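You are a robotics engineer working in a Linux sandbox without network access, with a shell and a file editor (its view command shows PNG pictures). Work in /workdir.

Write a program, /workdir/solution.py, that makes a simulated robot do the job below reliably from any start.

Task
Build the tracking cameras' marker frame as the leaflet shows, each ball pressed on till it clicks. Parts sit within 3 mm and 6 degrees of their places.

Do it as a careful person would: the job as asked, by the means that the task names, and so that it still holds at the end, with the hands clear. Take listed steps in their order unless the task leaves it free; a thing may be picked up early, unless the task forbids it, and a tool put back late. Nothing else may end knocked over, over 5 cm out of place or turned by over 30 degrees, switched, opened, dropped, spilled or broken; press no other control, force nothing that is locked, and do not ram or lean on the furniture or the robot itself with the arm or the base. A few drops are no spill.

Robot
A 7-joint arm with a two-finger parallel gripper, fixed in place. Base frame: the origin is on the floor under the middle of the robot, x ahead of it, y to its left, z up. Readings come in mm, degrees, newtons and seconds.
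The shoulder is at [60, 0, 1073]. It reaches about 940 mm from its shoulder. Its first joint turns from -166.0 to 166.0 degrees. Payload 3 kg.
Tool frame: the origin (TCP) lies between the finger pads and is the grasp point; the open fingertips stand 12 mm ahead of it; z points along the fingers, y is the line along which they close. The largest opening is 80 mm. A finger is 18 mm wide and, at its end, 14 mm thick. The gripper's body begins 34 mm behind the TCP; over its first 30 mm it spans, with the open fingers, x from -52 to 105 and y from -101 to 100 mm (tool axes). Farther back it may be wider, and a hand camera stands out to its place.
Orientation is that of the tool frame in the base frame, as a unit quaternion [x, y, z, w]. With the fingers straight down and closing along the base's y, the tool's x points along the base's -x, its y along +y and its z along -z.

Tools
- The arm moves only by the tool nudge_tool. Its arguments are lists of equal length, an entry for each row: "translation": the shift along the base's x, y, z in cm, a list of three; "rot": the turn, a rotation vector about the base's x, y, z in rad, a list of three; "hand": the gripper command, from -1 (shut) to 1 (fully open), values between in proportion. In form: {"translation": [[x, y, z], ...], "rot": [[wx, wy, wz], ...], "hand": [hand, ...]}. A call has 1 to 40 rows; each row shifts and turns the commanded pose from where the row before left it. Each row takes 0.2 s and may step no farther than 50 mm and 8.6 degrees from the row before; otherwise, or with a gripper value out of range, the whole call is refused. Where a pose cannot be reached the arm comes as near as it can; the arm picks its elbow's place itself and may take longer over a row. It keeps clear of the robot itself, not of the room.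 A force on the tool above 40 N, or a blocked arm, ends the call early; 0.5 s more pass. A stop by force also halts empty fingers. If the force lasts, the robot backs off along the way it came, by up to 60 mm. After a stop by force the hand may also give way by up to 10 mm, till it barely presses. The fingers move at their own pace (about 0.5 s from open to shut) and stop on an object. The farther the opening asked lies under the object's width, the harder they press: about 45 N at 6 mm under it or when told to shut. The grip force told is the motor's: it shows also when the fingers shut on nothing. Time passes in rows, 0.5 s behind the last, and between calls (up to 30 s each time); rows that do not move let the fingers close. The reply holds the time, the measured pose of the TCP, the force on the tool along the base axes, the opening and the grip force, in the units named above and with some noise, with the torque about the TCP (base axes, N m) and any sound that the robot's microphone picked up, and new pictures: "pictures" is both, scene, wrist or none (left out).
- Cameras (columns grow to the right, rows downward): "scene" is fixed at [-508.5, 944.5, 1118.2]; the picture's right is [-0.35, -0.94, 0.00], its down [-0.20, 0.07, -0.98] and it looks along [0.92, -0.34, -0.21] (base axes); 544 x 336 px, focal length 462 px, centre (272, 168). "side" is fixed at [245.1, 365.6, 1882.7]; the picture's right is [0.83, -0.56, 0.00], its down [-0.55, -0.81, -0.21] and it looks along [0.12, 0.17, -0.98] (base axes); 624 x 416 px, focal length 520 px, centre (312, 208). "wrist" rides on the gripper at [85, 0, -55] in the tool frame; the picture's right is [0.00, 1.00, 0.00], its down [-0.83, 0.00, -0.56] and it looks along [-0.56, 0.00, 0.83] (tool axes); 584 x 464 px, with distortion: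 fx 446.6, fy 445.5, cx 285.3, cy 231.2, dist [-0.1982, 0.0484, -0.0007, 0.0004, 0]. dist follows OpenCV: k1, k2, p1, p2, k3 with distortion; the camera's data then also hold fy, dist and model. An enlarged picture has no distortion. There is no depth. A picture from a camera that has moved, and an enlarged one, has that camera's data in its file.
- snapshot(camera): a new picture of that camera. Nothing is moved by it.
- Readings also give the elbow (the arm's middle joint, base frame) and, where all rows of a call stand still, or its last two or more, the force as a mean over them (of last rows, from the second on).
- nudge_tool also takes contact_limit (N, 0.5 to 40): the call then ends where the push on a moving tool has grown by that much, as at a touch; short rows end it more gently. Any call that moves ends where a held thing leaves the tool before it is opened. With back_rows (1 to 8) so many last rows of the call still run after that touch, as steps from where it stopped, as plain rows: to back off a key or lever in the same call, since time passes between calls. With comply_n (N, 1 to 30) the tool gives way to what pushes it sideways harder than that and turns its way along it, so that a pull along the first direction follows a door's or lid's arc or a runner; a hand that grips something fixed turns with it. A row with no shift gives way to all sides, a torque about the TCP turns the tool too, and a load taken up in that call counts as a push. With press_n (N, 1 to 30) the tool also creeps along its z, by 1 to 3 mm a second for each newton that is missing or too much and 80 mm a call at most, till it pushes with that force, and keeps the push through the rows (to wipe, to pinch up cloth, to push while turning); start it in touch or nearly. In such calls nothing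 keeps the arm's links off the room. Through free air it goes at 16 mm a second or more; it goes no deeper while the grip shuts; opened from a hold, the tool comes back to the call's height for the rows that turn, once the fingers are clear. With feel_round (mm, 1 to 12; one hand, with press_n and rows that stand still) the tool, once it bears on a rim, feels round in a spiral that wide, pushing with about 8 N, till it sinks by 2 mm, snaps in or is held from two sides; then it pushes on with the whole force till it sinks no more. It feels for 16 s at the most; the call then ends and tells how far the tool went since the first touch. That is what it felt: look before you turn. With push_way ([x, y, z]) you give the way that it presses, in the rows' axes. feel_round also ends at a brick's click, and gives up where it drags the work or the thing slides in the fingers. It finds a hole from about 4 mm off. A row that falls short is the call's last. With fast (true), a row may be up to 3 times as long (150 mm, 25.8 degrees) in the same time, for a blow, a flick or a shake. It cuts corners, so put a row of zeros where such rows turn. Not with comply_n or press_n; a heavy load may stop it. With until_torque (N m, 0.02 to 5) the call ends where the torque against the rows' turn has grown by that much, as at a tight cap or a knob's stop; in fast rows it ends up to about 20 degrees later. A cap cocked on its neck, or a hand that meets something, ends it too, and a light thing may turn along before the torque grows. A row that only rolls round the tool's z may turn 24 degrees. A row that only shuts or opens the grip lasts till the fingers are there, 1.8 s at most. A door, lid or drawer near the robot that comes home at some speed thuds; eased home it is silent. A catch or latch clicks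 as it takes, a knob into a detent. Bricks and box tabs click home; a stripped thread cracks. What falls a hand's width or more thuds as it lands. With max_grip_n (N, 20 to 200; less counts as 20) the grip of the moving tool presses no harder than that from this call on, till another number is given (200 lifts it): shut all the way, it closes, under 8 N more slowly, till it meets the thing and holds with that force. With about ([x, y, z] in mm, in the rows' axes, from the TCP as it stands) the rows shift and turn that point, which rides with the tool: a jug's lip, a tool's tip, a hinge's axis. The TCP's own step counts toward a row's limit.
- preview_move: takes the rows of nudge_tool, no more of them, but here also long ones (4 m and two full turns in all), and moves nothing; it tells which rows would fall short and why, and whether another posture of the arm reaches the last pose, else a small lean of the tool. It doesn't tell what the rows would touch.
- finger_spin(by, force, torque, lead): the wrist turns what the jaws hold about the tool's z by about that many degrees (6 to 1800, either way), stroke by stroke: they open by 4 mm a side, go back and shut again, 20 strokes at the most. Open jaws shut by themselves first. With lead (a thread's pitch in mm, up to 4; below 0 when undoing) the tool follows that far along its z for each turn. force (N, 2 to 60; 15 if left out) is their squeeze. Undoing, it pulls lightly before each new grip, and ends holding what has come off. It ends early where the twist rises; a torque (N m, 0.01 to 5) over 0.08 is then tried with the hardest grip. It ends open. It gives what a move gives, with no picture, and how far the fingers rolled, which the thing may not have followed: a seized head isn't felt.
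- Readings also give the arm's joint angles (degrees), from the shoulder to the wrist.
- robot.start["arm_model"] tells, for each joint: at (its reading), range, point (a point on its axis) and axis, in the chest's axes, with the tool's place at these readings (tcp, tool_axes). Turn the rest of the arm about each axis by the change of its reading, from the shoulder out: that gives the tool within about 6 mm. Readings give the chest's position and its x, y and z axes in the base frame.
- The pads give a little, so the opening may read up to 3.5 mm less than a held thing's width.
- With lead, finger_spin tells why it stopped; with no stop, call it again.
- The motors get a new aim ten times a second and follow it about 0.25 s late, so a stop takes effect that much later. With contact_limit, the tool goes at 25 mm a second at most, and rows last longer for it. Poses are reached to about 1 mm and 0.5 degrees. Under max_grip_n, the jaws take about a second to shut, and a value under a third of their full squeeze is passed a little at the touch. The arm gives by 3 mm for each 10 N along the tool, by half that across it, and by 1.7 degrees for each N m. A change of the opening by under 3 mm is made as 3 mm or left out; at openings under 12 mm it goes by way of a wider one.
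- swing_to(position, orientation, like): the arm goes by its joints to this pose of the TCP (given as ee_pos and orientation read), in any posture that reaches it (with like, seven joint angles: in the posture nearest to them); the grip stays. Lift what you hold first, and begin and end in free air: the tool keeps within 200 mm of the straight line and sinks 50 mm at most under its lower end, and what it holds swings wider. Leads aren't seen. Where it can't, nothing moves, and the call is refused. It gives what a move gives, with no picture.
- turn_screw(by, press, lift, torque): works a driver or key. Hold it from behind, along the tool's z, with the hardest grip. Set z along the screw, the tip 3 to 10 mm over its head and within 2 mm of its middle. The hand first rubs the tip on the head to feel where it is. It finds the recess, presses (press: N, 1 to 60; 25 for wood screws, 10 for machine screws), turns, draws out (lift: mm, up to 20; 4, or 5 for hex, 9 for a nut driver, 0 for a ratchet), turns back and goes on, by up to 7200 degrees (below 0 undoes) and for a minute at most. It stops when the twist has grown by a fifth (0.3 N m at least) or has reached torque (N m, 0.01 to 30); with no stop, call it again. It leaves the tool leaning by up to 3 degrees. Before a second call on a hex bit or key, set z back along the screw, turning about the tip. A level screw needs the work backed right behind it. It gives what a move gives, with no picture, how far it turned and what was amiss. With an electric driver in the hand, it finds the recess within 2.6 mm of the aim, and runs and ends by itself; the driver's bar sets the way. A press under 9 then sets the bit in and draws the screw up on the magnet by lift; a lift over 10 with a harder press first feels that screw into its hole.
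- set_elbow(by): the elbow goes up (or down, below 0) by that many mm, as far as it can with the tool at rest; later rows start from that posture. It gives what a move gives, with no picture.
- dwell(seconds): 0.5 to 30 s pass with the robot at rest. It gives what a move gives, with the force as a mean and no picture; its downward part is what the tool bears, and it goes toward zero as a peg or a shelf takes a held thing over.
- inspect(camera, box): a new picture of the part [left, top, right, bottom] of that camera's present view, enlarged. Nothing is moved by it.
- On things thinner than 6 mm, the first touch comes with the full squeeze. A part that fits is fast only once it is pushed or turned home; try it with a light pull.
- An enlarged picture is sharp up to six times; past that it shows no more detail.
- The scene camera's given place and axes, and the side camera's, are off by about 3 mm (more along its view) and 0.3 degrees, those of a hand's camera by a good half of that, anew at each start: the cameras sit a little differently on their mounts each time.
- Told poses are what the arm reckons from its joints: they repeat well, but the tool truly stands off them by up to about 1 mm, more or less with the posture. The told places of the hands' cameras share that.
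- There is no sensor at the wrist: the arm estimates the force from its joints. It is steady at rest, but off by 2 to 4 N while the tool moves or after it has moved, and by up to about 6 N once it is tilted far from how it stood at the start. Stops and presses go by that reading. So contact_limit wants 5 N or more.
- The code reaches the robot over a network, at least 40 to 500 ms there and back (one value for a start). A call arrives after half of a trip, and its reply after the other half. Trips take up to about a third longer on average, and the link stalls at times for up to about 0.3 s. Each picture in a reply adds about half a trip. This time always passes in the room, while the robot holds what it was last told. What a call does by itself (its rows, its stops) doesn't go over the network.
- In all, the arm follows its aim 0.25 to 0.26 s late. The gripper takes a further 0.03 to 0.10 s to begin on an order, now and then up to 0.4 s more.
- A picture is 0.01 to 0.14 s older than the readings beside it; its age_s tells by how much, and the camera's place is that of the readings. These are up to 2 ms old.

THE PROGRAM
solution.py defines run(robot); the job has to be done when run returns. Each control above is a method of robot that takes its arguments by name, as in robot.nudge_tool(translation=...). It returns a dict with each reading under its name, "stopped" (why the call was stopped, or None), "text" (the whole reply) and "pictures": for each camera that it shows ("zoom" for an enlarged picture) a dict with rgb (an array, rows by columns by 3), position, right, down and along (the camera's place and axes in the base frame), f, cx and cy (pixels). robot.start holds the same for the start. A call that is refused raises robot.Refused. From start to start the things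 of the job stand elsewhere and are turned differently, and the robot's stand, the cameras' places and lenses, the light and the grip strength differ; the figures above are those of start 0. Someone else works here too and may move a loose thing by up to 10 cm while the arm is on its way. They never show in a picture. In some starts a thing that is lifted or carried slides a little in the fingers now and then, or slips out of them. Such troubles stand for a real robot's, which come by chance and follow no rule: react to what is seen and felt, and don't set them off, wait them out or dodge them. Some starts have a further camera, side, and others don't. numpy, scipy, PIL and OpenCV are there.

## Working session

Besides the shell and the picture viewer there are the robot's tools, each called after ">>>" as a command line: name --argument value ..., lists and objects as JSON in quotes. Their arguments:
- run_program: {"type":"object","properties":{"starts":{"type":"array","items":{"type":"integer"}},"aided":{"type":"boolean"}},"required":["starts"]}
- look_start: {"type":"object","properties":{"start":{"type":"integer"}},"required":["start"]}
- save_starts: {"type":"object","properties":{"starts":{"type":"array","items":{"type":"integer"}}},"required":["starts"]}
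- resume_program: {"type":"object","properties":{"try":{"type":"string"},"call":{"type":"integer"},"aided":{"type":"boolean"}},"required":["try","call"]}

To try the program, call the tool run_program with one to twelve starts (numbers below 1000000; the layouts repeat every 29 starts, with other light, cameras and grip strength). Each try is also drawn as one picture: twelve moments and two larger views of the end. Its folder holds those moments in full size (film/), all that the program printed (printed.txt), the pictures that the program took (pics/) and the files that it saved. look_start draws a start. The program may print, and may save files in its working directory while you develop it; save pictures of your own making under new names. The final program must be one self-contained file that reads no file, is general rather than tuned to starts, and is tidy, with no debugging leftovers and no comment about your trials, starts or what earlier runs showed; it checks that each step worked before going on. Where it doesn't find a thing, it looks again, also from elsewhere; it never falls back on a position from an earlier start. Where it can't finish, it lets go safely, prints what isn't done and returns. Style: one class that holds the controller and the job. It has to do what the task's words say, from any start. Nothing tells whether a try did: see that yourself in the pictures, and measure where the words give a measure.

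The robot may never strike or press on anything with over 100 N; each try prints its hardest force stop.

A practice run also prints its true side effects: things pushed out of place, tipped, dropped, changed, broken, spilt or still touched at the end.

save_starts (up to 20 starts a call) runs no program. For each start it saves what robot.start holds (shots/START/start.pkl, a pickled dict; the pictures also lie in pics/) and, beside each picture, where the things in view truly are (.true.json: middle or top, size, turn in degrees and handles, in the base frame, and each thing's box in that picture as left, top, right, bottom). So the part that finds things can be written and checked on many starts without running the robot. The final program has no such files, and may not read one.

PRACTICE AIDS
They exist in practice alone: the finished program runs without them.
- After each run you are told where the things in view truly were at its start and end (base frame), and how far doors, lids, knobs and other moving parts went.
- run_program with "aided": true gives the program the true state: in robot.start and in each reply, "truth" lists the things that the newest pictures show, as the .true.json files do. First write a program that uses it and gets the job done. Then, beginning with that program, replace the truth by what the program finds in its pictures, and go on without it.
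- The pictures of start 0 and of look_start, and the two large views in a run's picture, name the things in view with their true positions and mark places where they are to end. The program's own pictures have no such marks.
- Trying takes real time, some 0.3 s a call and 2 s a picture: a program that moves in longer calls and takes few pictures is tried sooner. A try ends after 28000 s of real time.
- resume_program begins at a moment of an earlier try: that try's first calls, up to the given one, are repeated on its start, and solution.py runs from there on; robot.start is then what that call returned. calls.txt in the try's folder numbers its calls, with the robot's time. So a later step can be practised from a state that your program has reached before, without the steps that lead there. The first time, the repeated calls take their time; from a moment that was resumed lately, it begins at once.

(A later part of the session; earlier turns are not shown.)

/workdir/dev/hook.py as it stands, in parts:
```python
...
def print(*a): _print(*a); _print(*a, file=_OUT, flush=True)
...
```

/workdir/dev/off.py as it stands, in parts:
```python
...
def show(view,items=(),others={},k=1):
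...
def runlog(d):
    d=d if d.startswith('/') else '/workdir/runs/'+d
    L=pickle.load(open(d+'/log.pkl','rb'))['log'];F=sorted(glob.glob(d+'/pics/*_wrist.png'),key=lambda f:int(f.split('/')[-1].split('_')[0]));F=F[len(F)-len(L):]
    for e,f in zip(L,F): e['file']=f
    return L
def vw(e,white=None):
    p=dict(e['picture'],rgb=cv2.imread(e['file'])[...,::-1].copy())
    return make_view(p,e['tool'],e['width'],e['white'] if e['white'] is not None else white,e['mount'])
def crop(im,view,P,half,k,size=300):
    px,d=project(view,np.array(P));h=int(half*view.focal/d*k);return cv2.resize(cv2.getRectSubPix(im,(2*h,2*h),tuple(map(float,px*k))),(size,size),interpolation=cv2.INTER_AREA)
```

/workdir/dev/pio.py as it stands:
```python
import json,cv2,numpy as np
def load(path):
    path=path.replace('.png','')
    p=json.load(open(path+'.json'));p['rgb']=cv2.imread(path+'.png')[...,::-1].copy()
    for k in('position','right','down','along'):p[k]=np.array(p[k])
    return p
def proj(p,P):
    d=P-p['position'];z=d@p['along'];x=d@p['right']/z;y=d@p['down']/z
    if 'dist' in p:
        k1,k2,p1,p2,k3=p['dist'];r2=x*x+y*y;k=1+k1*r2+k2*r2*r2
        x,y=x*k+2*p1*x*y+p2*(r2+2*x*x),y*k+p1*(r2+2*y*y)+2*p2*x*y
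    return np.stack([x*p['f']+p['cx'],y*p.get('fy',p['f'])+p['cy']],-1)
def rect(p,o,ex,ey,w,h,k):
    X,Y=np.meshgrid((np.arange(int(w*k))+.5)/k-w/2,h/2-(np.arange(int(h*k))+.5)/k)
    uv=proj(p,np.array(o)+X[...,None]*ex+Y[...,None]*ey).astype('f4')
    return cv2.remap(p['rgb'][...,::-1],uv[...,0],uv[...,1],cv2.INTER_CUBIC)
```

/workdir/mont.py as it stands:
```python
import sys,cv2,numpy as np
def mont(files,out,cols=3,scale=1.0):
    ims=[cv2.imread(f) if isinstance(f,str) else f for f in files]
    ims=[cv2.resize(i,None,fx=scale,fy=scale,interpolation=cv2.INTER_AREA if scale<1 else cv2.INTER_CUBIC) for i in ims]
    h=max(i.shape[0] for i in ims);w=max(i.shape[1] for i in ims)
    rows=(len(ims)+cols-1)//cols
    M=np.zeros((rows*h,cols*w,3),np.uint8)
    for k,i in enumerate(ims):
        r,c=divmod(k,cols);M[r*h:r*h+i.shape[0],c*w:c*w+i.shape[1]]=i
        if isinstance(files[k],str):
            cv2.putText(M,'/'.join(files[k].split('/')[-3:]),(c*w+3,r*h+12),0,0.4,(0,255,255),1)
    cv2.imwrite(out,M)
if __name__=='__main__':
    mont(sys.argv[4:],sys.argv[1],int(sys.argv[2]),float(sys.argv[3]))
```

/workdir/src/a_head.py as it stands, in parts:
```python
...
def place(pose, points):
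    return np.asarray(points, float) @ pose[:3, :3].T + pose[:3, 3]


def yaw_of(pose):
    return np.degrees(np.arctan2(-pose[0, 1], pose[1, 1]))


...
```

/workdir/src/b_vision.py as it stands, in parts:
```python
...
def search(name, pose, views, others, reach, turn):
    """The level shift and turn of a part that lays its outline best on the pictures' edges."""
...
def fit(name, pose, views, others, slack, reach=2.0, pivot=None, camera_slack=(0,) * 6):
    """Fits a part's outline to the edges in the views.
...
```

```bash
cd /workdir; cat dev/hook.py; cat dev/off.py; cat dev/sh.py; cat dev/sum.sh; grep -n "red arm\|red post" runs/026_start46/trace.txt | sed -n 1,90p | cut -c1-200
```

```text
import pickle as _pk, time as _tm, traceback as _tb
np.set_printoptions(precision=2, suppress=True, linewidth=200)
_LOG = []
FORCE = set()
def _rv(P): return Rotation.from_matrix(P[:3, :3]).as_rotvec(degrees=True)
def _hook(name, before=None, after=None):
    inner = getattr(FrameBuilder, name)
    def outer(self, *a, **k):
        t0 = _tm.process_time(); memo = before(self, *a, **k) if before else None
        r = inner(self, *a, **k)
        if after: after(self, r, memo, _tm.process_time() - t0, *a, **k)
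        return r
    setattr(FrameBuilder, name, outer)
_OUT = open('trace.txt', 'w'); _print = print
def print(*a): _print(*a); _print(*a, file=_OUT, flush=True)
def _say(self, *a): _print(f"[{self.reply.get('time', 0):.0f} p{len(_LOG)}]", *a, file=_OUT, flush=True)
_fit = fit; _last = {}
def fit(*a, **k):
    r = _fit(*a, **k); _last['support'] = r[1]; _last['n'] = _last.get('n', 0) + 1; return r
_snap = FrameBuilder.snap
def _snap2(self):
    real = self.robot
    class R:
        def snapshot(_, **k):
            r = real.snapshot(**k); _last['truth'] = r.get('truth'); return r
    self.robot = R()
    try: r = _snap(self)
    finally: self.robot = real
    _LOG.append(dict(picture={k: v for k, v in r[0].items() if k != 'rgb'}, tool=r[1], width=r[2], parts=dict(self.parts), held=self.held, grip=self.grip, mount=self.mount, white=self.white, table=self.table, truth=_last['truth'], notes=[], built=set(self.built)))
    return r
FrameBuilder.snap = _snap2
def _loc(self, r, memo, dt, name, views):
    e = np.linalg.inv(memo) @ self.parts[name]; _LOG[-1]['notes'].append(('locate', name, self.parts[name], len(views)))
    _say(self, '   loc', name, len(views), 'd', e[:3, 3], f"{yaw_of(e):.2f} sup {_last['support']:.2f} z {self.parts[name][2, 3] - self.table:.2f}")
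_hook('locate', lambda s, n, v: s.parts[n], _loc)
def _gr(self, r, memo, dt, view):
    e = np.linalg.inv(memo[0]) @ self.grip; _LOG[-1]['notes'].append(('grip', self.held, self.parts[self.held], 1))
    _say(self, '   grip', self.held, 'd', e[:3, 3], _rv(e), f"tcp", np.linalg.inv(self.grip)[:3, 3], 'LOOSE' * bool(abs(e[2, 3]) > 1))
_hook('measure_grip', lambda s, v: (s.grip, _last['n']), _gr)
def _st(self, r, memo, dt, goal):
    _last['steer'] = (np.linalg.inv(goal) @ self.tool @ self.grip)
_hook('trim', None, _st)
def _sk(self, r, memo, dt, distance, give, step=1.2):
    e = _last.pop('steer', None)
    _say(self, f'   sink {r:.1f}/{distance:.1f} lag {self.tool[2, 3] - self.aim[2, 3]:.1f}', 'F', self.reply['contact_force'], 'drift', (self.tool - memo)[:2, 3], *(() if e is None else ('from', e[:3, 3], _rv(e))))
_hook('sink', lambda s, *a, **k: s.tool, _sk)
_hook('press_home', None, lambda s, r, m, dt, goal: _say(s, '   home', r, f'over {s.height_over(goal):.1f}', s.reply['contact_force'], s.reply.get('heard')))
def _pl(tag):
    def f(self, r, memo, dt, *a, **k):
        _say(self, tag, a[:1], a[2:], f'cost {r.cost:.1f} cpu {dt:.1f} grip', r.grip[:3, 3], f'tilt {np.degrees(np.arcsin(r.grip[2, 0])):.0f}', r.way[0][:2, 3], f'{yaw_of(r.way[0]):.0f} ->', r.way[-1][:2, 3], f'{yaw_of(r.way[-1]):.0f}')
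    return f
_hook('plan_site', None, _pl('SITE')); _hook('plan_parking', None, _pl('PARK'))
_hook('approach', lambda s, n, p, o: _pl('TAKE')(s, p, 0, 0, n))
_hook('take', None, lambda s, r, m, dt, n, p: _say(s, '   width', s.width, 'F', s.reply['contact_force'], 'q', s.joints.round().astype(int)))
_hook('drag', lambda s, n, p: _say(s, 'DRAG', n))
_hook('set_down', None, lambda s, r, m, dt, spot: _say(s, 'SET', spot[:3, 3], is_lying(spot)))
def _iv(self, r, memo, dt, views):
    _say(self, f'SURVEY cpu {dt:.1f} table {self.table:.1f}', ' '.join(f"{n[0] + n.split()[-1][0]}{p[0, 3]:.0f},{p[1, 3]:.0f},{p[2, 3] - self.table:.0f}" for n, p in self.parts.items() if n not in self.built))
    _last.setdefault('worlds', []).append((self.table, dict(self.parts), tuple(self.ground), dict(self.robot.start, pictures={'wrist': {k: v for k, v in self.robot.start['pictures']['wrist'].items() if k != 'rgb'}})))
_hook('interpret', None, _iv)
_hook('calibrate', None, lambda s, r, m, dt: _say(s, f"CALIB table {s.table:.2f} sup {_last['support']:.2f} mount", s.mount[:3, 3], _rv(s.mount)))
_hook('swing', None, lambda s, r, m, dt, t, j: (not r or np.abs(s.joints - j).max() > 15) and _say(s, '   swing', r, t[:3, 3], j.round(), s.joints.round()))
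def _fc(self, r, memo, dt, corners, step):
    z = [(c @ self.grip)[2, 3] - self.table for c in corners] if self.held else [0]
    _say(self, '   rows', r, len(corners), f'z {np.median(z):.0f}/{max(z):.0f}', 'dq', (self.joints - postures(corners[-1], self.shoulder)[0][0]).round())
_hook('follow_corners', None, _fc)
def _tru(name): return sorted({(tuple(t['centre']), t['yaw'], t.get('tilt')) for t in _last['truth'] or () if t['name'] == ('marker ball' if name in BALLS else name)})
def _ex(self, r, memo, dt, name):
    p = self.parts[name]; _LOG[-1]['notes'].append(('examine', name, p, 3))
    _say(self, 'EXAM', name, middle_of(name, p), f'yaw {yaw_of(p):.0f} tilt {np.degrees(np.arccos(min(p[2, 2], 1))):.0f} cpu {dt:.0f} TRUE', min(_tru(name) or [((0, 0, 0),)], key=lambda t: np.linalg.norm(t[0] - p[:3, 3])))
_hook('examine', None, _ex)
_rng = np.random.default_rng()
_follow = FrameBuilder.follow
def _follow2(self, way, **k):
    names = [f.name for f in _tb.extract_stack()]
    if self.held in FORCE and 'carry' in names and 'insert' in names and len(way) > 8:
        FORCE.discard(self.held); n = int(_rng.uniform(0.15, 0.95) * len(way)); way = way[:n + 2]
        legs = list(zip([self.aim, *way], way))
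        self.read(self.robot.nudge_tool(translation=[((b - a)[:3, 3] / 10).tolist() for a, b in legs], rot=[np.radians(turn_between(a, b)).tolist() for a, b in legs], hand=[-1] * (len(legs) - 3) + [0.1] * 3, pictures='none'))
        self.opening = 50; self.set_opening(0.0); self.aim = self.tool; _say(self, 'FORCED'); self.check_hold()
    return _follow(self, way, **k)
FrameBuilder.follow = _follow2
_hook('follow', None, lambda s, r, m, dt, w, **k: (not r or s.reply.get('heard') not in (None, 'snap')) and _say(s, '   STOP', s.reply['stopped'], s.reply.get('heard'), s.reply['contact_force'], (s.tool - w[-1])[:3, 3], [l for l in s.reply['text'].split('\n') if 'reach' in l]))
def _ch(self):
    if self.held and self.width < KINDS[kind_of(self.held)].width - 7:
        _say(self, 'DROP', self.held, 'at', (self.tool @ self.grip)[:3, 3], 'from', _last.get('took'), [l for l in self.reply['text'].split('\n') if l.split(':')[0] not in self.robot.start and 'joints allow' not in l], [f.name for f in _tb.extract_stack()[-7:-2] if f.name != 'outer'])
        _last['drop'] = self.held
_hook('check_hold', _ch)
_hook('lift', lambda s: _last.update(took=(s.tool[:3, 3].round(), s.reply['time'])))
def run(robot):
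    try: FrameBuilder(robot).build()
    except Exception: print(_tb.format_exc())
    _pk.dump(dict(log=_LOG, worlds=_last.get('worlds')), open('log.pkl', 'wb'))
    print('cpu', round(_tm.process_time()))
import sys,pickle,json,glob,numpy as np,cv2,time
sys.path[:0]=['/workdir','/workdir/dev']
from mont import mont
from plan import truth
from pio import load
for f in sorted(glob.glob('/workdir/src/[a-f]_*.py')): exec(compile(open(f).read(),f,'exec'))
np.set_printoptions(precision=2,suppress=True,linewidth=170)
NOM=np.eye(4);NOM[:3,:3]=Rotation.from_matrix(np.array([[0,1,0],[-0.8265,0,-0.563],[-0.563,0,0.8265]]).T).as_matrix();NOM[:3,3]=[85,0,-55]
def cam_of(p):
    c=make_pose(p['position']);c[:3,:3]=Rotation.from_matrix(np.column_stack([p['right'],p['down'],p['along']])).as_matrix();return c
def tool_of(p): return cam_of(p)@np.linalg.inv(NOM)
def tpose(t):
    P=level([*t['centre'][:2],t['foot_top_z'][0]],t['yaw'])
    if t['name'] in ARM_LENGTH: P=P@make_pose((-ARM_LENGTH[t['name']]/2,0,0))
    return P
def tworld(things):
    w={};k=0
    for t in things:
        n={'corner block':'block','marker holder':'holder'}.get(t['name'],t['name'])
        if n=='marker ball': n=BALLS[min(k,2)];k+=1
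        if n in MODELS: w[n]=tpose(t)
    return w
def show(view,items=(),others={},k=1):
    im=np.clip(view.image[...,::-1]*170,0,255).astype('u1');im=cv2.resize(im,None,fx=k,fy=k,interpolation=cv2.INTER_CUBIC)
    for name,pose in items:
        for tone,pts,nm in contours(view,name,pose,{a:b for a,b in others.items() if a!=name}):
            px,dep=project(view,place(pose,pts));off,h=find_edges(view,tone,place(pose,pts),nm,0.7)
            for p,o,hh,dd in zip(px,off,h,dep):
                ok=hh>0.03 and abs(o)*dd/view.focal<2.5*max(.15,.5*dd/view.focal)
                cv2.circle(im,tuple(np.round(((p+.5)*k-.5)*8).astype(int)),8,(0,255,255) if ok else (255,0,255),-1,cv2.LINE_AA,3)
    return im
def runlog(d):
    d=d if d.startswith('/') else '/workdir/runs/'+d
    L=pickle.load(open(d+'/log.pkl','rb'))['log'];F=sorted(glob.glob(d+'/pics/*_wrist.png'),key=lambda f:int(f.split('/')[-1].split('_')[0]));F=F[len(F)-len(L):]
    for e,f in zip(L,F): e['file']=f
    return L
def vw(e,white=None):
    p=dict(e['picture'],rgb=cv2.imread(e['file'])[...,::-1].copy())
    return make_view(p,e['tool'],e['width'],e['white'] if e['white'] is not None else white,e['mount'])
def crop(im,view,P,half,k,size=300):
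    px,d=project(view,np.array(P));h=int(half*view.focal/d*k);return cv2.resize(cv2.getRectSubPix(im,(2*h,2*h),tuple(map(float,px*k))),(size,size),interpolation=cv2.INTER_AREA)
from off import *
# sh.py run idx... : overlays of the notes (or of all parts with 'a')
L=runlog(sys.argv[1]);ims=[]
for a in sys.argv[2:]:
    i=int(a.rstrip('an'));e=L[i-1];v=vw(e)
    items=[] if a.endswith('n') else [(n,p) for n,p in e['parts'].items() if n!='leaflet'] if a.endswith('a') else [(x[1],x[2]) for x in e['notes']]
    im=show(v,items,e['parts']);cv2.putText(im,str(i),(10,30),0,1,(255,0,255),2);ims.append(im)
mont(ims,'/workdir/tmp/a.png',3,0.75)
#!/bin/bash
for d in /workdir/runs/$1_start*; do echo "== ${d##*/} sinks: $(grep -o 'sink [0-9.-]*/6' $d/trace.txt | sed 's/sink //;s/\/6//' | tr '\n' ' ')"; grep "Setback\|LOOSE\|STOP\|DROP\|EXAM\|DRAG\|SET\|Error\|fitted\|built" $d/trace.txt | cut -c1-${2:-170} | head -${3:-30}; done
23:[198 p37] TAKE ('red arm',) () cost 0.5 cpu 0.0 grip [66.  0. 16.] tilt 10 [274.47 720.85] -169 -> [367.37 494.88] -39
24:[201 p38]    loc red arm 1 d [ 2.25 -0.91 -0.38] -0.04 sup 0.98 z -0.53
25:Setback: the red arm is not where it was.
28:[269 p50] EXAM red arm [158.5  791.12 783.42] yaw -155 tilt 0 cpu 5 TRUE ((0, 0, 0),)
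29:[269 p50] TAKE ('red arm',) () cost 1.2 cpu 0.0 grip [66.  0. 16.] tilt 10 [233.37 826.74] -155 -> [368.7  494.28] -39
30:[277 p51]    loc red arm 1 d [ 0.9   0.34 -0.24] 0.00 sup 0.98 z -1.47
31:[282 p52]    loc red arm 2 d [ 0.25  0.32 -0.21] -0.14 sup 0.58 z -1.68
34:[301 p53]    grip red arm d [-1.41  0.41  1.61] [ 0.02  1.28 -0.05] tcp [66.84 -0.45 16.3 ] LOOSE
36:[303 p54]    grip red arm d [-0.01  0.01  0.  ] [ 0.   -0.   -0.03] tcp [66.85 -0.43 16.3 ] 
38:[304 p55]    grip red arm d [-0.01 -0.01  0.  ] [-0.   -0.    0.01] tcp [66.86 -0.43 16.3 ] 
43:[329 p56]    loc red arm 1 d [ 1.68 -0.22  0.69] 0.23 sup 0.95 z 0.42
89:[463 p74] TAKE ('red post',) () cost 0.3 cpu 0.0 grip [ 0.  0. 42.] tilt 10 [611.56 565.06] 45 -> [486.16 400.28] 126
90:[470 p75]    loc red post 1 d [-1.41  1.08 -0.07] 0.00 sup 1.00 z -0.08
91:[474 p76]    loc red post 2 d [ 0.11 -0.2   0.44] 0.00 sup 0.89 z 0.36
94:[493 p77]    grip red post d [ 0.5  -0.71 -0.  ] [-0.02 -0.   -0.  ] tcp [-0.15  0.37 41.87] 
95:[493 p77]    loc red arm 1 d [ 0.27  0.5  -0.24] -0.10 sup 0.88 z -0.16
96:[494 p78]    grip red post d [ 0.02 -0.01  0.  ] [-0.  0. -0.] tcp [-0.16  0.39 41.87] 
97:[494 p78]    loc red arm 2 d [ 1.53 -0.72 -2.88] 0.10 sup 0.90 z -3.05
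98:[496 p79]    grip red post d [-0.  0.  0.] [ 0.  0. -0.] tcp [-0.16  0.39 41.87] 
99:[496 p79]    loc red arm 3 d [-0.16 -0.05  0.11] 0.07 sup 0.91 z -2.94
101:[513 p80]    grip red post d [-0.  0.  0.] [ 0.  0. -0.] tcp [-0.16  0.39 41.87] 
102:[513 p80]    loc red arm 4 d [0.5  0.37 1.59] -0.95 sup 1.00 z -1.35
104:[530 p81]    grip red post d [-0.  0.  0.] [ 0.  0. -0.] tcp [-0.16  0.39 41.87] 
105:[530 p81]    loc red arm 5 d [ 0.25 -0.23 -0.74] -0.03 sup 0.93 z -2.10
107:[543 p82]    grip red post d [-0.  0.  0.] [ 0.  0. -0.] tcp [-0.16  0.39 41.87] 
108:[543 p82]    loc red arm 6 d [0.01 0.11 0.13] 0.02 sup 0.93 z -1.97
110:[561 p83]    grip red post d [-0.  0.  0.] [ 0.  0. -0.] tcp [-0.16  0.39 41.87] 
111:[561 p83]    loc red arm 7 d [ 0.48 -0.05  0.05] -0.03 sup 0.94 z -1.93
113:[574 p84]    grip red post d [-0.  0.  0.] [ 0.  0. -0.] tcp [-0.16  0.39 41.87] 
114:[574 p84]    loc red arm 8 d [ 0.26 -0.1  -0.22] 0.01 sup 0.93 z -2.15
116:[592 p85]    grip red post d [-0.  0.  0.] [ 0.  0. -0.] tcp [-0.16  0.39 41.87] 
117:[592 p85]    loc red arm 9 d [ 0.14 -0.08 -0.24] 0.02 sup 0.93 z -2.39
119:[599 p86]    grip red post d [-0.  0.  0.] [ 0.  0. -0.] tcp [-0.16  0.39 41.87] 
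120:[599 p86]    loc red arm 10 d [-0.54 -0.09  0.19] 0.04 sup 0.93 z -2.20
122:[616 p87]    grip red post d [-0.  0.  0.] [ 0.  0. -0.] tcp [-0.16  0.39 41.87] 
123:[616 p87]    loc red arm 11 d [-0.86  0.54  1.24] -0.04 sup 0.99 z -0.96
127:[634 p88]    grip red post d [-0.  0.  0.] [ 0.  0. -0.] tcp [-0.16  0.39 41.87] 
128:[634 p88]    loc red arm 12 d [ 1.13 -0.76 -1.95] 0.00 sup 0.91 z -2.92
130:[640 p89]    grip red post d [-0.  0.  0.] [ 0.  0. -0.] tcp [-0.16  0.39 41.87] 
131:[640 p89]    loc red arm 13 d [-1.63  0.67  2.45] 0.04 sup 0.99 z -0.45
133:[647 p90]    grip red post d [-0.  0.  0.] [ 0.  0. -0.] tcp [-0.16  0.39 41.87] 
134:[647 p90]    loc red arm 14 d [ 1.85 -0.42 -2.  ] -0.03 sup 0.93 z -2.47
136:[654 p91]    grip red post d [-0.  0.  0.] [ 0.  0. -0.] tcp [-0.16  0.39 41.87] 
137:[654 p91]    loc red arm 15 d [-1.55  0.36  1.41] 0.01 sup 0.98 z -1.05
141:[673 p92]    loc red post 1 d [-2.2   0.81  0.07] 0.00 sup 1.00 z 1.30
176:[802 p107]    loc red post 1 d [ 0.13 -0.34  0.02] -0.00 sup 1.00 z 1.86
178:[804 p108]    loc red post 2 d [-0.99  0.09  1.99] -0.00 sup 1.00 z 3.86
180:[805 p109]    loc red post 3 d [-0.17  0.04  0.08] -0.00 sup 1.00 z 3.94
```

```bash
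cd /workdir/dev; python sh.py 026_start46 77 78 80 89
```

```text
(no output)
```

View /workdir/tmp/a.png

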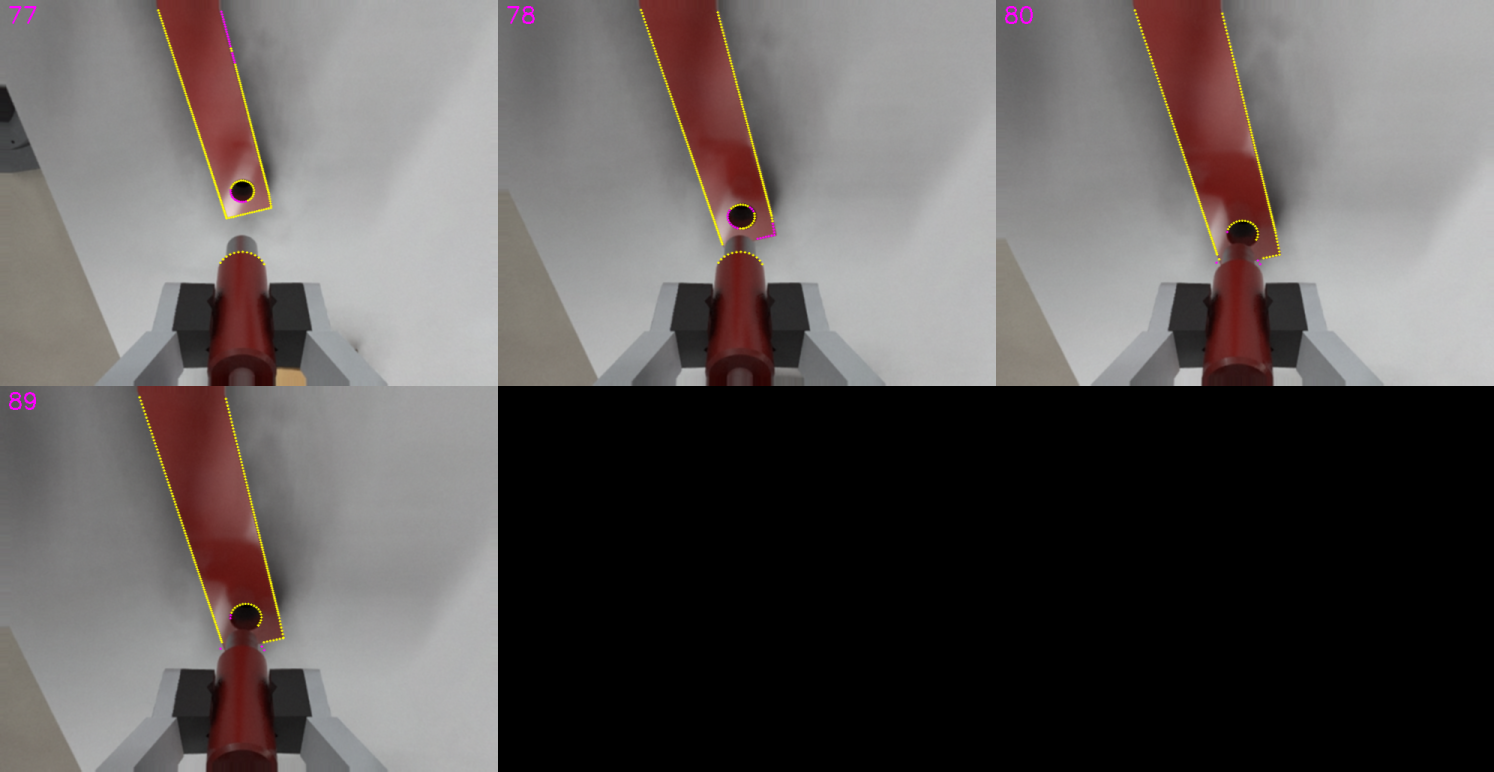

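```bash
cd /workdir; sed -n 92,142p runs/026_start46/trace.txt | grep -v "grip red post" | cut -c1-200; cd dev; cat > t26.py <<'E'
from off import *
L=runlog('026_start46')
V={i:vw(L[i-1]) for i in (77,78,79,80)}
e=L[76];name='red arm';P=e['notes'][-1][2];oth={k:v for k,v in e['parts'].items() if k!=name}
ims=[]
for i in V:
    e=L[i-1];oth={k:v for k,v in e['parts'].items() if k!=name}
    for dz in (-3,-2,-1,0,1):
        Q=P.copy();Q[2,3]=e['table']+dz
        Q=search(name,Q,[V[i]],oth,4,1)
        Q,s,_=fit(name,Q,[V[i]],oth,(3,3,0,0,0,1),1.5)
        print(i,dz,place(Q,[152,0,20]),f'{yaw_of(Q):.2f} {s:.2f}')
    im=np.clip(V[i].image[...,::-1]*170,0,255).astype('u1')
    ims.append(crop(cv2.resize(im,None,fx=3,fy=3,interpolation=cv2.INTER_CUBIC),V[i],place(P,[152,0,20]),22,3,380))
    Q=P.copy();Q[2,3]=e['table'];Q=search(name,Q,[V[i]],oth,4,1);Q=fit(name,Q,[V[i]],oth,(3,3,0,0,0,1),1.5)[0]
    ims.append(crop(show(V[i],[(name,Q)],oth,3),V[i],place(P,[152,0,20]),22,3,380))
mont(ims,'/workdir/tmp/a.png',4,1)
E
python t26.py
```

```text
[477 p76]    width 16.2 F [0.1, 0.9, -1.8] q [  44   58    3   70   -4   43 -177]
[490 p76]    rows True 40 z 29/74 dq [ 44.   9. -46.  -2.  27.   9. -17.]
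[493 p77]    loc red arm 1 d [ 0.27  0.5  -0.24] -0.10 sup 0.88 z -0.16
[494 p78]    loc red arm 2 d [ 1.53 -0.72 -2.88] 0.10 sup 0.90 z -3.05
[496 p79]    loc red arm 3 d [-0.16 -0.05  0.11] 0.07 sup 0.91 z -2.94
[510 p79]    sink -0.1/6.0 lag 10.6 F [-1.8, 0.1, 17.9] drift [0.3 0.2] from [-0.89  1.18 -1.69] [-0.68 -0.1  -0.05]
[513 p80]    loc red arm 4 d [0.5  0.37 1.59] -0.95 sup 1.00 z -1.35
[528 p80]    sink 2.4/6.0 lag 2.9 F [-1.0, 1.4, 3.2] drift [-0.1  0. ] from [ 0.36  0.44 -0.68] [-0.16 -0.09  0.95]
[530 p81]    loc red arm 5 d [ 0.25 -0.23 -0.74] -0.03 sup 0.93 z -2.10
[541 p81]    sink 2.2/6.0 lag 3.2 F [-0.9, -1.3, 2.1] drift [0.1 0. ] from [ 0.08 -0.15  0.07] [-0.26 -0.14  0.97]
[543 p82]    loc red arm 6 d [0.01 0.11 0.13] 0.02 sup 0.93 z -1.97
[559 p82]    sink 2.2/6.0 lag 3.5 F [-1.7, 1.6, 4.3] drift [0.  0.2] from [-0.03 -0.35 -0.16] [-0.16 -0.09  0.96]
[561 p83]    loc red arm 7 d [ 0.48 -0.05  0.05] -0.03 sup 0.94 z -1.93
[572 p83]    sink 2.6/6.0 lag 3.8 F [-1.3, 0.4, 3.4] drift [ 0.2 -0.2] from [-0.11 -0.16  0.  ] [-0.16 -0.09  0.99]
[574 p84]    loc red arm 8 d [ 0.26 -0.1  -0.22] 0.01 sup 0.93 z -2.15
[590 p84]    sink 2.4/6.0 lag 4.7 F [-2.5, 0.9, 5.6] drift [0.4 0.1] from [ 0.36 -0.22  0.32] [-0.16 -0.09  0.98]
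[592 p85]    loc red arm 9 d [ 0.14 -0.08 -0.24] 0.02 sup 0.93 z -2.39
[597 p85]    sink 2.3/6.0 lag 4.3 F [1.1, 0.2, 4.1] drift [0.1 0. ] from [0.14 0.15 0.15] [-0.16 -0.09  0.96]
[599 p86]    loc red arm 10 d [-0.54 -0.09  0.19] 0.04 sup 0.93 z -2.20
[615 p86]    sink 2.3/6.0 lag 3.6 F [0.1, -0.3, 5.3] drift [0.2 0.1] from [-0.42 -0.11  0.27] [-0.57 -0.55  0.88]
[616 p87]    loc red arm 11 d [-0.86  0.54  1.24] -0.04 sup 0.99 z -0.96
[630 p87]    sink 4.2/6.0 lag 3.4 F [-3.6, 0.3, 4.7] drift [0.2 0.1] from [-0.05 -0.15  0.74] [-0.62 -0.45  0.92]
[632 p87]    sink 0.1/17.5 lag 7.3 F [-5.1, -0.7, 10.7] drift [0.2 0.3]
[632 p87]    home False over 14.4 [-5.1, -0.7, 10.7] None
[634 p88]    loc red arm 12 d [ 1.13 -0.76 -1.95] 0.00 sup 0.91 z -2.92
[638 p88]    sink 1.6/6.0 lag 4.0 F [-2.2, 1.7, 3.3] drift [-0.1 -0.1] from [0.   0.06 0.4 ] [-0.56 -0.56  0.87]
[640 p89]    loc red arm 13 d [-1.63  0.67  2.45] 0.04 sup 0.99 z -0.45
[646 p89]    sink 4.0/6.0 lag 3.6 F [-1.0, -1.3, 1.9] drift [0.  0.1] from [-0.12 -0.06 -0.26] [-0.47 -0.5   0.89]
[647 p90]    loc red arm 14 d [ 1.85 -0.42 -2.  ] -0.03 sup 0.93 z -2.47
[652 p90]    sink 1.7/6.0 lag 3.8 F [-2.7, -0.1, 5.1] drift [-0.2 -0.1] from [-0.07 -0.15 -0.04] [-0.56 -0.56  0.86]
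[654 p91]    loc red arm 15 d [-1.55  0.36  1.41] 0.01 sup 0.98 z -1.05
[661 p91]    sink 7.0/6.0 lag 2.1 F [-0.1, 2.8, -1.6] drift [0.2 0.1] from [ 0.08 -0.14  0.02] [-0.3  -0.82  0.87]
[668 p91]    sink 12.2/14.0 lag 5.9 F [-3.4, 0.7, 6.9] drift [0.5 0.3]
[668 p91]    home True over -1.2 [-3.4, 0.7, 6.9] None
[673 p92]    loc red post 1 d [-2.2   0.81  0.07] 0.00 sup 1.00 z 1.30
[673 p92] TAKE ('first ball',) () cost 0.6 cpu 0.0 grip [ 0.  0. 19.] tilt 10 [607.1 224.6] 136 -> [349.21 509.99] 141
77 -3 [487.54 399.15 789.86] -38.62 0.95
77 -2 [487.21 399.54 790.86] -38.69 0.95
77 -1 [486.9  399.94 791.86] -38.77 0.94
77 0 [486.61 400.34 792.86] -38.84 0.86
77 1 [486.38 400.8  793.86] -38.83 0.77
78 -3 [487.87 398.68 789.86] -38.75 0.90
78 -2 [487.51 399.14 790.86] -38.85 0.86
78 -1 [487.21 399.72 791.86] -38.84 0.78
78 0 [486.92 400.34 792.86] -38.79 0.61
78 1 [486.61 400.9  793.86] -38.79 0.57
79 -3 [487.55 399.1  789.86] -38.66 0.92
79 -2 [487.25 399.46 790.86] -38.80 0.91
79 -1 [487.16 399.76 791.86] -38.88 0.80
79 0 [486.82 400.56 792.86] -38.78 0.59
79 1 [486.51 401.16 793.86] -38.78 0.57
80 -3 [487.12 396.58 789.86] -39.37 0.88
80 -2 [486.75 396.92 790.86] -39.56 0.96
80 -1 [486.45 397.29 791.86] -39.66 0.99
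80 0 [486.13 397.7  792.86] -39.77 0.95
80 1 [485.81 398.3  793.86] -39.78 0.76
```

View /workdir/tmp/a.png

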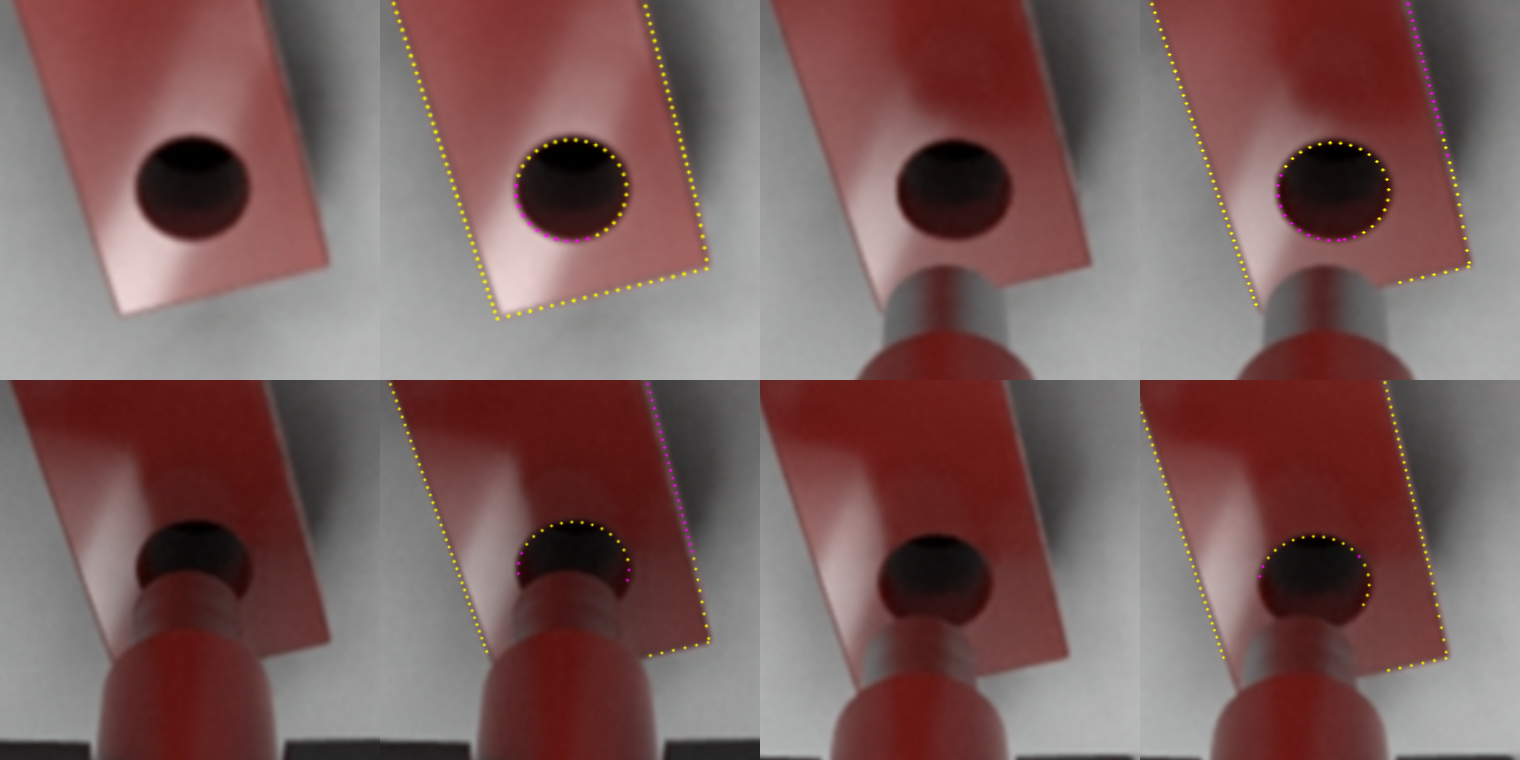

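```bash
cd /workdir; cat > dev/t27.py <<'E'
import re,glob,sys
for f in sorted(glob.glob('runs/02[0-9]_*/trace.txt')):
    held=None;zs=[];n=0;out=[]
    for l in open(f):
        m=re.search(r"TAKE \('([a-z ]+)'",l)
        if m: held=m[1];zs=[];n=0;took=None
        m=re.search(r"loc ([a-z ]+) (\d+) d.*sup ([\d.]+) z (\S+)",l)
        if m:
            if m[1]!=held: zs.append(float(m[4]))
            else: took=float(m[4])
        if re.search(r"sink \S+/6.0",l): n+=1
        m=re.search(r"home True over (\S+)",l)
        if m and zs: out.append(f"{held[0]}{held.split()[1][0]} n{n} t{took:.1f} z{zs[-1]:+.1f} o{float(m[1]):+.1f}")
    print(f.split('/')[1][:11],' | '.join(o for o in out if o[1]!='b'))
E
python dev/t27.py
```

```text
021_start1 ra n1 t0.0 z-0.2 o+0.3 | ga n1 t-0.3 z-0.1 o-0.2 | bp n1 t6.6 z-0.0 o+0.7 | gp n1 t6.3 z+0.4 o-0.4 | rp n1 t-0.6 z-0.0 o-0.3
021_start10 ra n1 t0.0 z-0.1 o-0.2 | ga n1 t-0.8 z-0.2 o-0.5 | bp n1 t5.8 z+0.0 o-0.1 | gp n1 t-0.7 z+0.0 o-0.7 | rp n1 t-0.3 z-0.5 o-0.1
021_start20 ra n1 t-0.1 z+0.1 o-0.4 | ga n1 t-0.4 z-0.2 o+0.0 | bp n1 t6.2 z+0.5 o-0.3 | gp n1 t4.7 z+0.5 o-1.6 | rp n1 t-1.0 z-0.1 o-0.6
021_start5 ra n1 t-0.4 z-0.2 o-0.1 | ga n1 t-0.4 z-0.5 o-0.2 | bp n1 t6.2 z+0.2 o+0.2 | gp n1 t5.2 z+0.2 o-1.0 | rp n1 t0.1 z-1.3 o+1.4
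022_start12 ra n1 t-0.3 z+0.2 o-0.5 | ga n1 t-0.4 z-0.0 o-0.6 | bp n1 t6.1 z+0.3 o+0.2 | gp n1 t6.7 z-0.4 o+0.9 | rp n1 t0.0 z-0.0 o+0.1
022_start26 ra n3 t-0.1 z+0.6 o-0.6 | ga n3 t-0.4 z+0.3 o-0.2 | bp n1 t6.1 z+0.2 o+0.3 | gp n1 t5.9 z-0.1 o+0.4 | rp n1 t-0.0 z-0.0 o+0.5
023_start0 ra n1 t-0.7 z+0.4 o-1.2 | ga n1 t-0.3 z+0.4 o-0.3 | bp n1 t6.5 z-0.1 o+0.5 | gp n1 t6.8 z+0.0 o+0.7 | rp n1 t0.5 z+0.4 o+0.3
023_start28 ra n1 t-0.3 z-0.7 o+0.3 | ga n1 t-0.7 z-0.5 o-0.3 | bp n1 t5.6 z-0.4 o+0.2 | gp n1 t6.0 z-1.0 o+1.1 | rp n1 t-0.2 z-0.5 o+0.4
023_start6 
024_start35 ra n1 t-0.5 z+0.1 o-0.5 | ga n1 t-0.9 z-0.2 o+0.2 | bp n1 t6.1 z+0.2 o-0.1 | gp n1 t0.0 z+0.6 o-0.9 | rp n1 t-0.1 z+0.9 o-0.7
024_start37 ra n1 t0.2 z+0.7 o-0.5 | ga n1 t-0.1 z+0.5 o+0.2 | bp n1 t6.2 z+0.2 o+0.0 | gp n1 t5.2 z-1.0 o+0.6 | rp n1 t-0.0 z-0.6 o-0.2
024_start40 ra n1 t-0.2 z-0.1 o-0.8 | ga n1 t-0.6 z-0.2 o-0.6 | bp n1 t6.1 z-0.1 o-0.1 | gp n1 t5.7 z-0.6 o-0.3 | rp n1 t0.0 z-0.7 o+0.4
024_start44 ra n1 t-0.2 z-0.3 o+0.1 | ga n3 t-0.6 z-0.1 o-0.6 | bp n2 t6.0 z+0.1 o-0.2 | gp n1 t5.5 z-0.4 o-0.0 | rp n13 t-0.2 z-0.4 o+1.3
025_start44 
026_start36 ra n1 t-0.5 z-0.3 o-0.0 | ga n1 t0.0 z-0.4 o+0.5 | bp n1 t6.0 z-0.2 o+0.3 | gp n1 t5.6 z-0.1 o+0.3 | rp n1 t-0.2 z-0.6 o+0.6
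026_start46 ra n1 t-1.7 z+0.3 o-0.3 | ga n1 t-0.3 z-0.0 o-0.0 | bp n1 t6.4 z+0.1 o+0.1 | gp n1 t4.9 z-0.5 o-0.4 | rp n13 t0.4 z-1.1 o-1.2
026_start47 ra n1 t-0.3 z-0.2 o+0.2 | ga n1 t0.1 z+0.1 o+0.4 | bp n1 t5.8 z+0.2 o-0.4 | gp n1 t5.5 z+0.1 o-0.5 | rp n1 t-0.3 z+0.1 o+0.7
026_start51 ra n1 t0.0 z-0.1 o+0.1 | ga n1 t-0.5 z+0.0 o-0.9 | bp n1 t5.6 z-0.1 o-0.5 | gp n1 t5.6 z-0.2 o-0.9 | rp n1 t-0.3 z+0.1 o+0.6
026_start53 ra n1 t-0.1 z+0.4 o-0.6 | ga n1 t-0.3 z+0.6 o-0.5 | bp n1 t6.3 z+0.0 o+0.4 | gp n1 t5.1 z-0.2 o-0.9 | rp n1 t-0.3 z+0.1 o-0.9
026_start54 ra n1 t-0.0 z-0.1 o-0.7 | ga n1 t-0.8 z+0.3 o-1.3 | bp n1 t-1.6 z+0.2 o-1.9 | gp n1 t6.4 z-1.0 o+1.2 | rp n2 t-0.1 z-0.9 o+0.6
```

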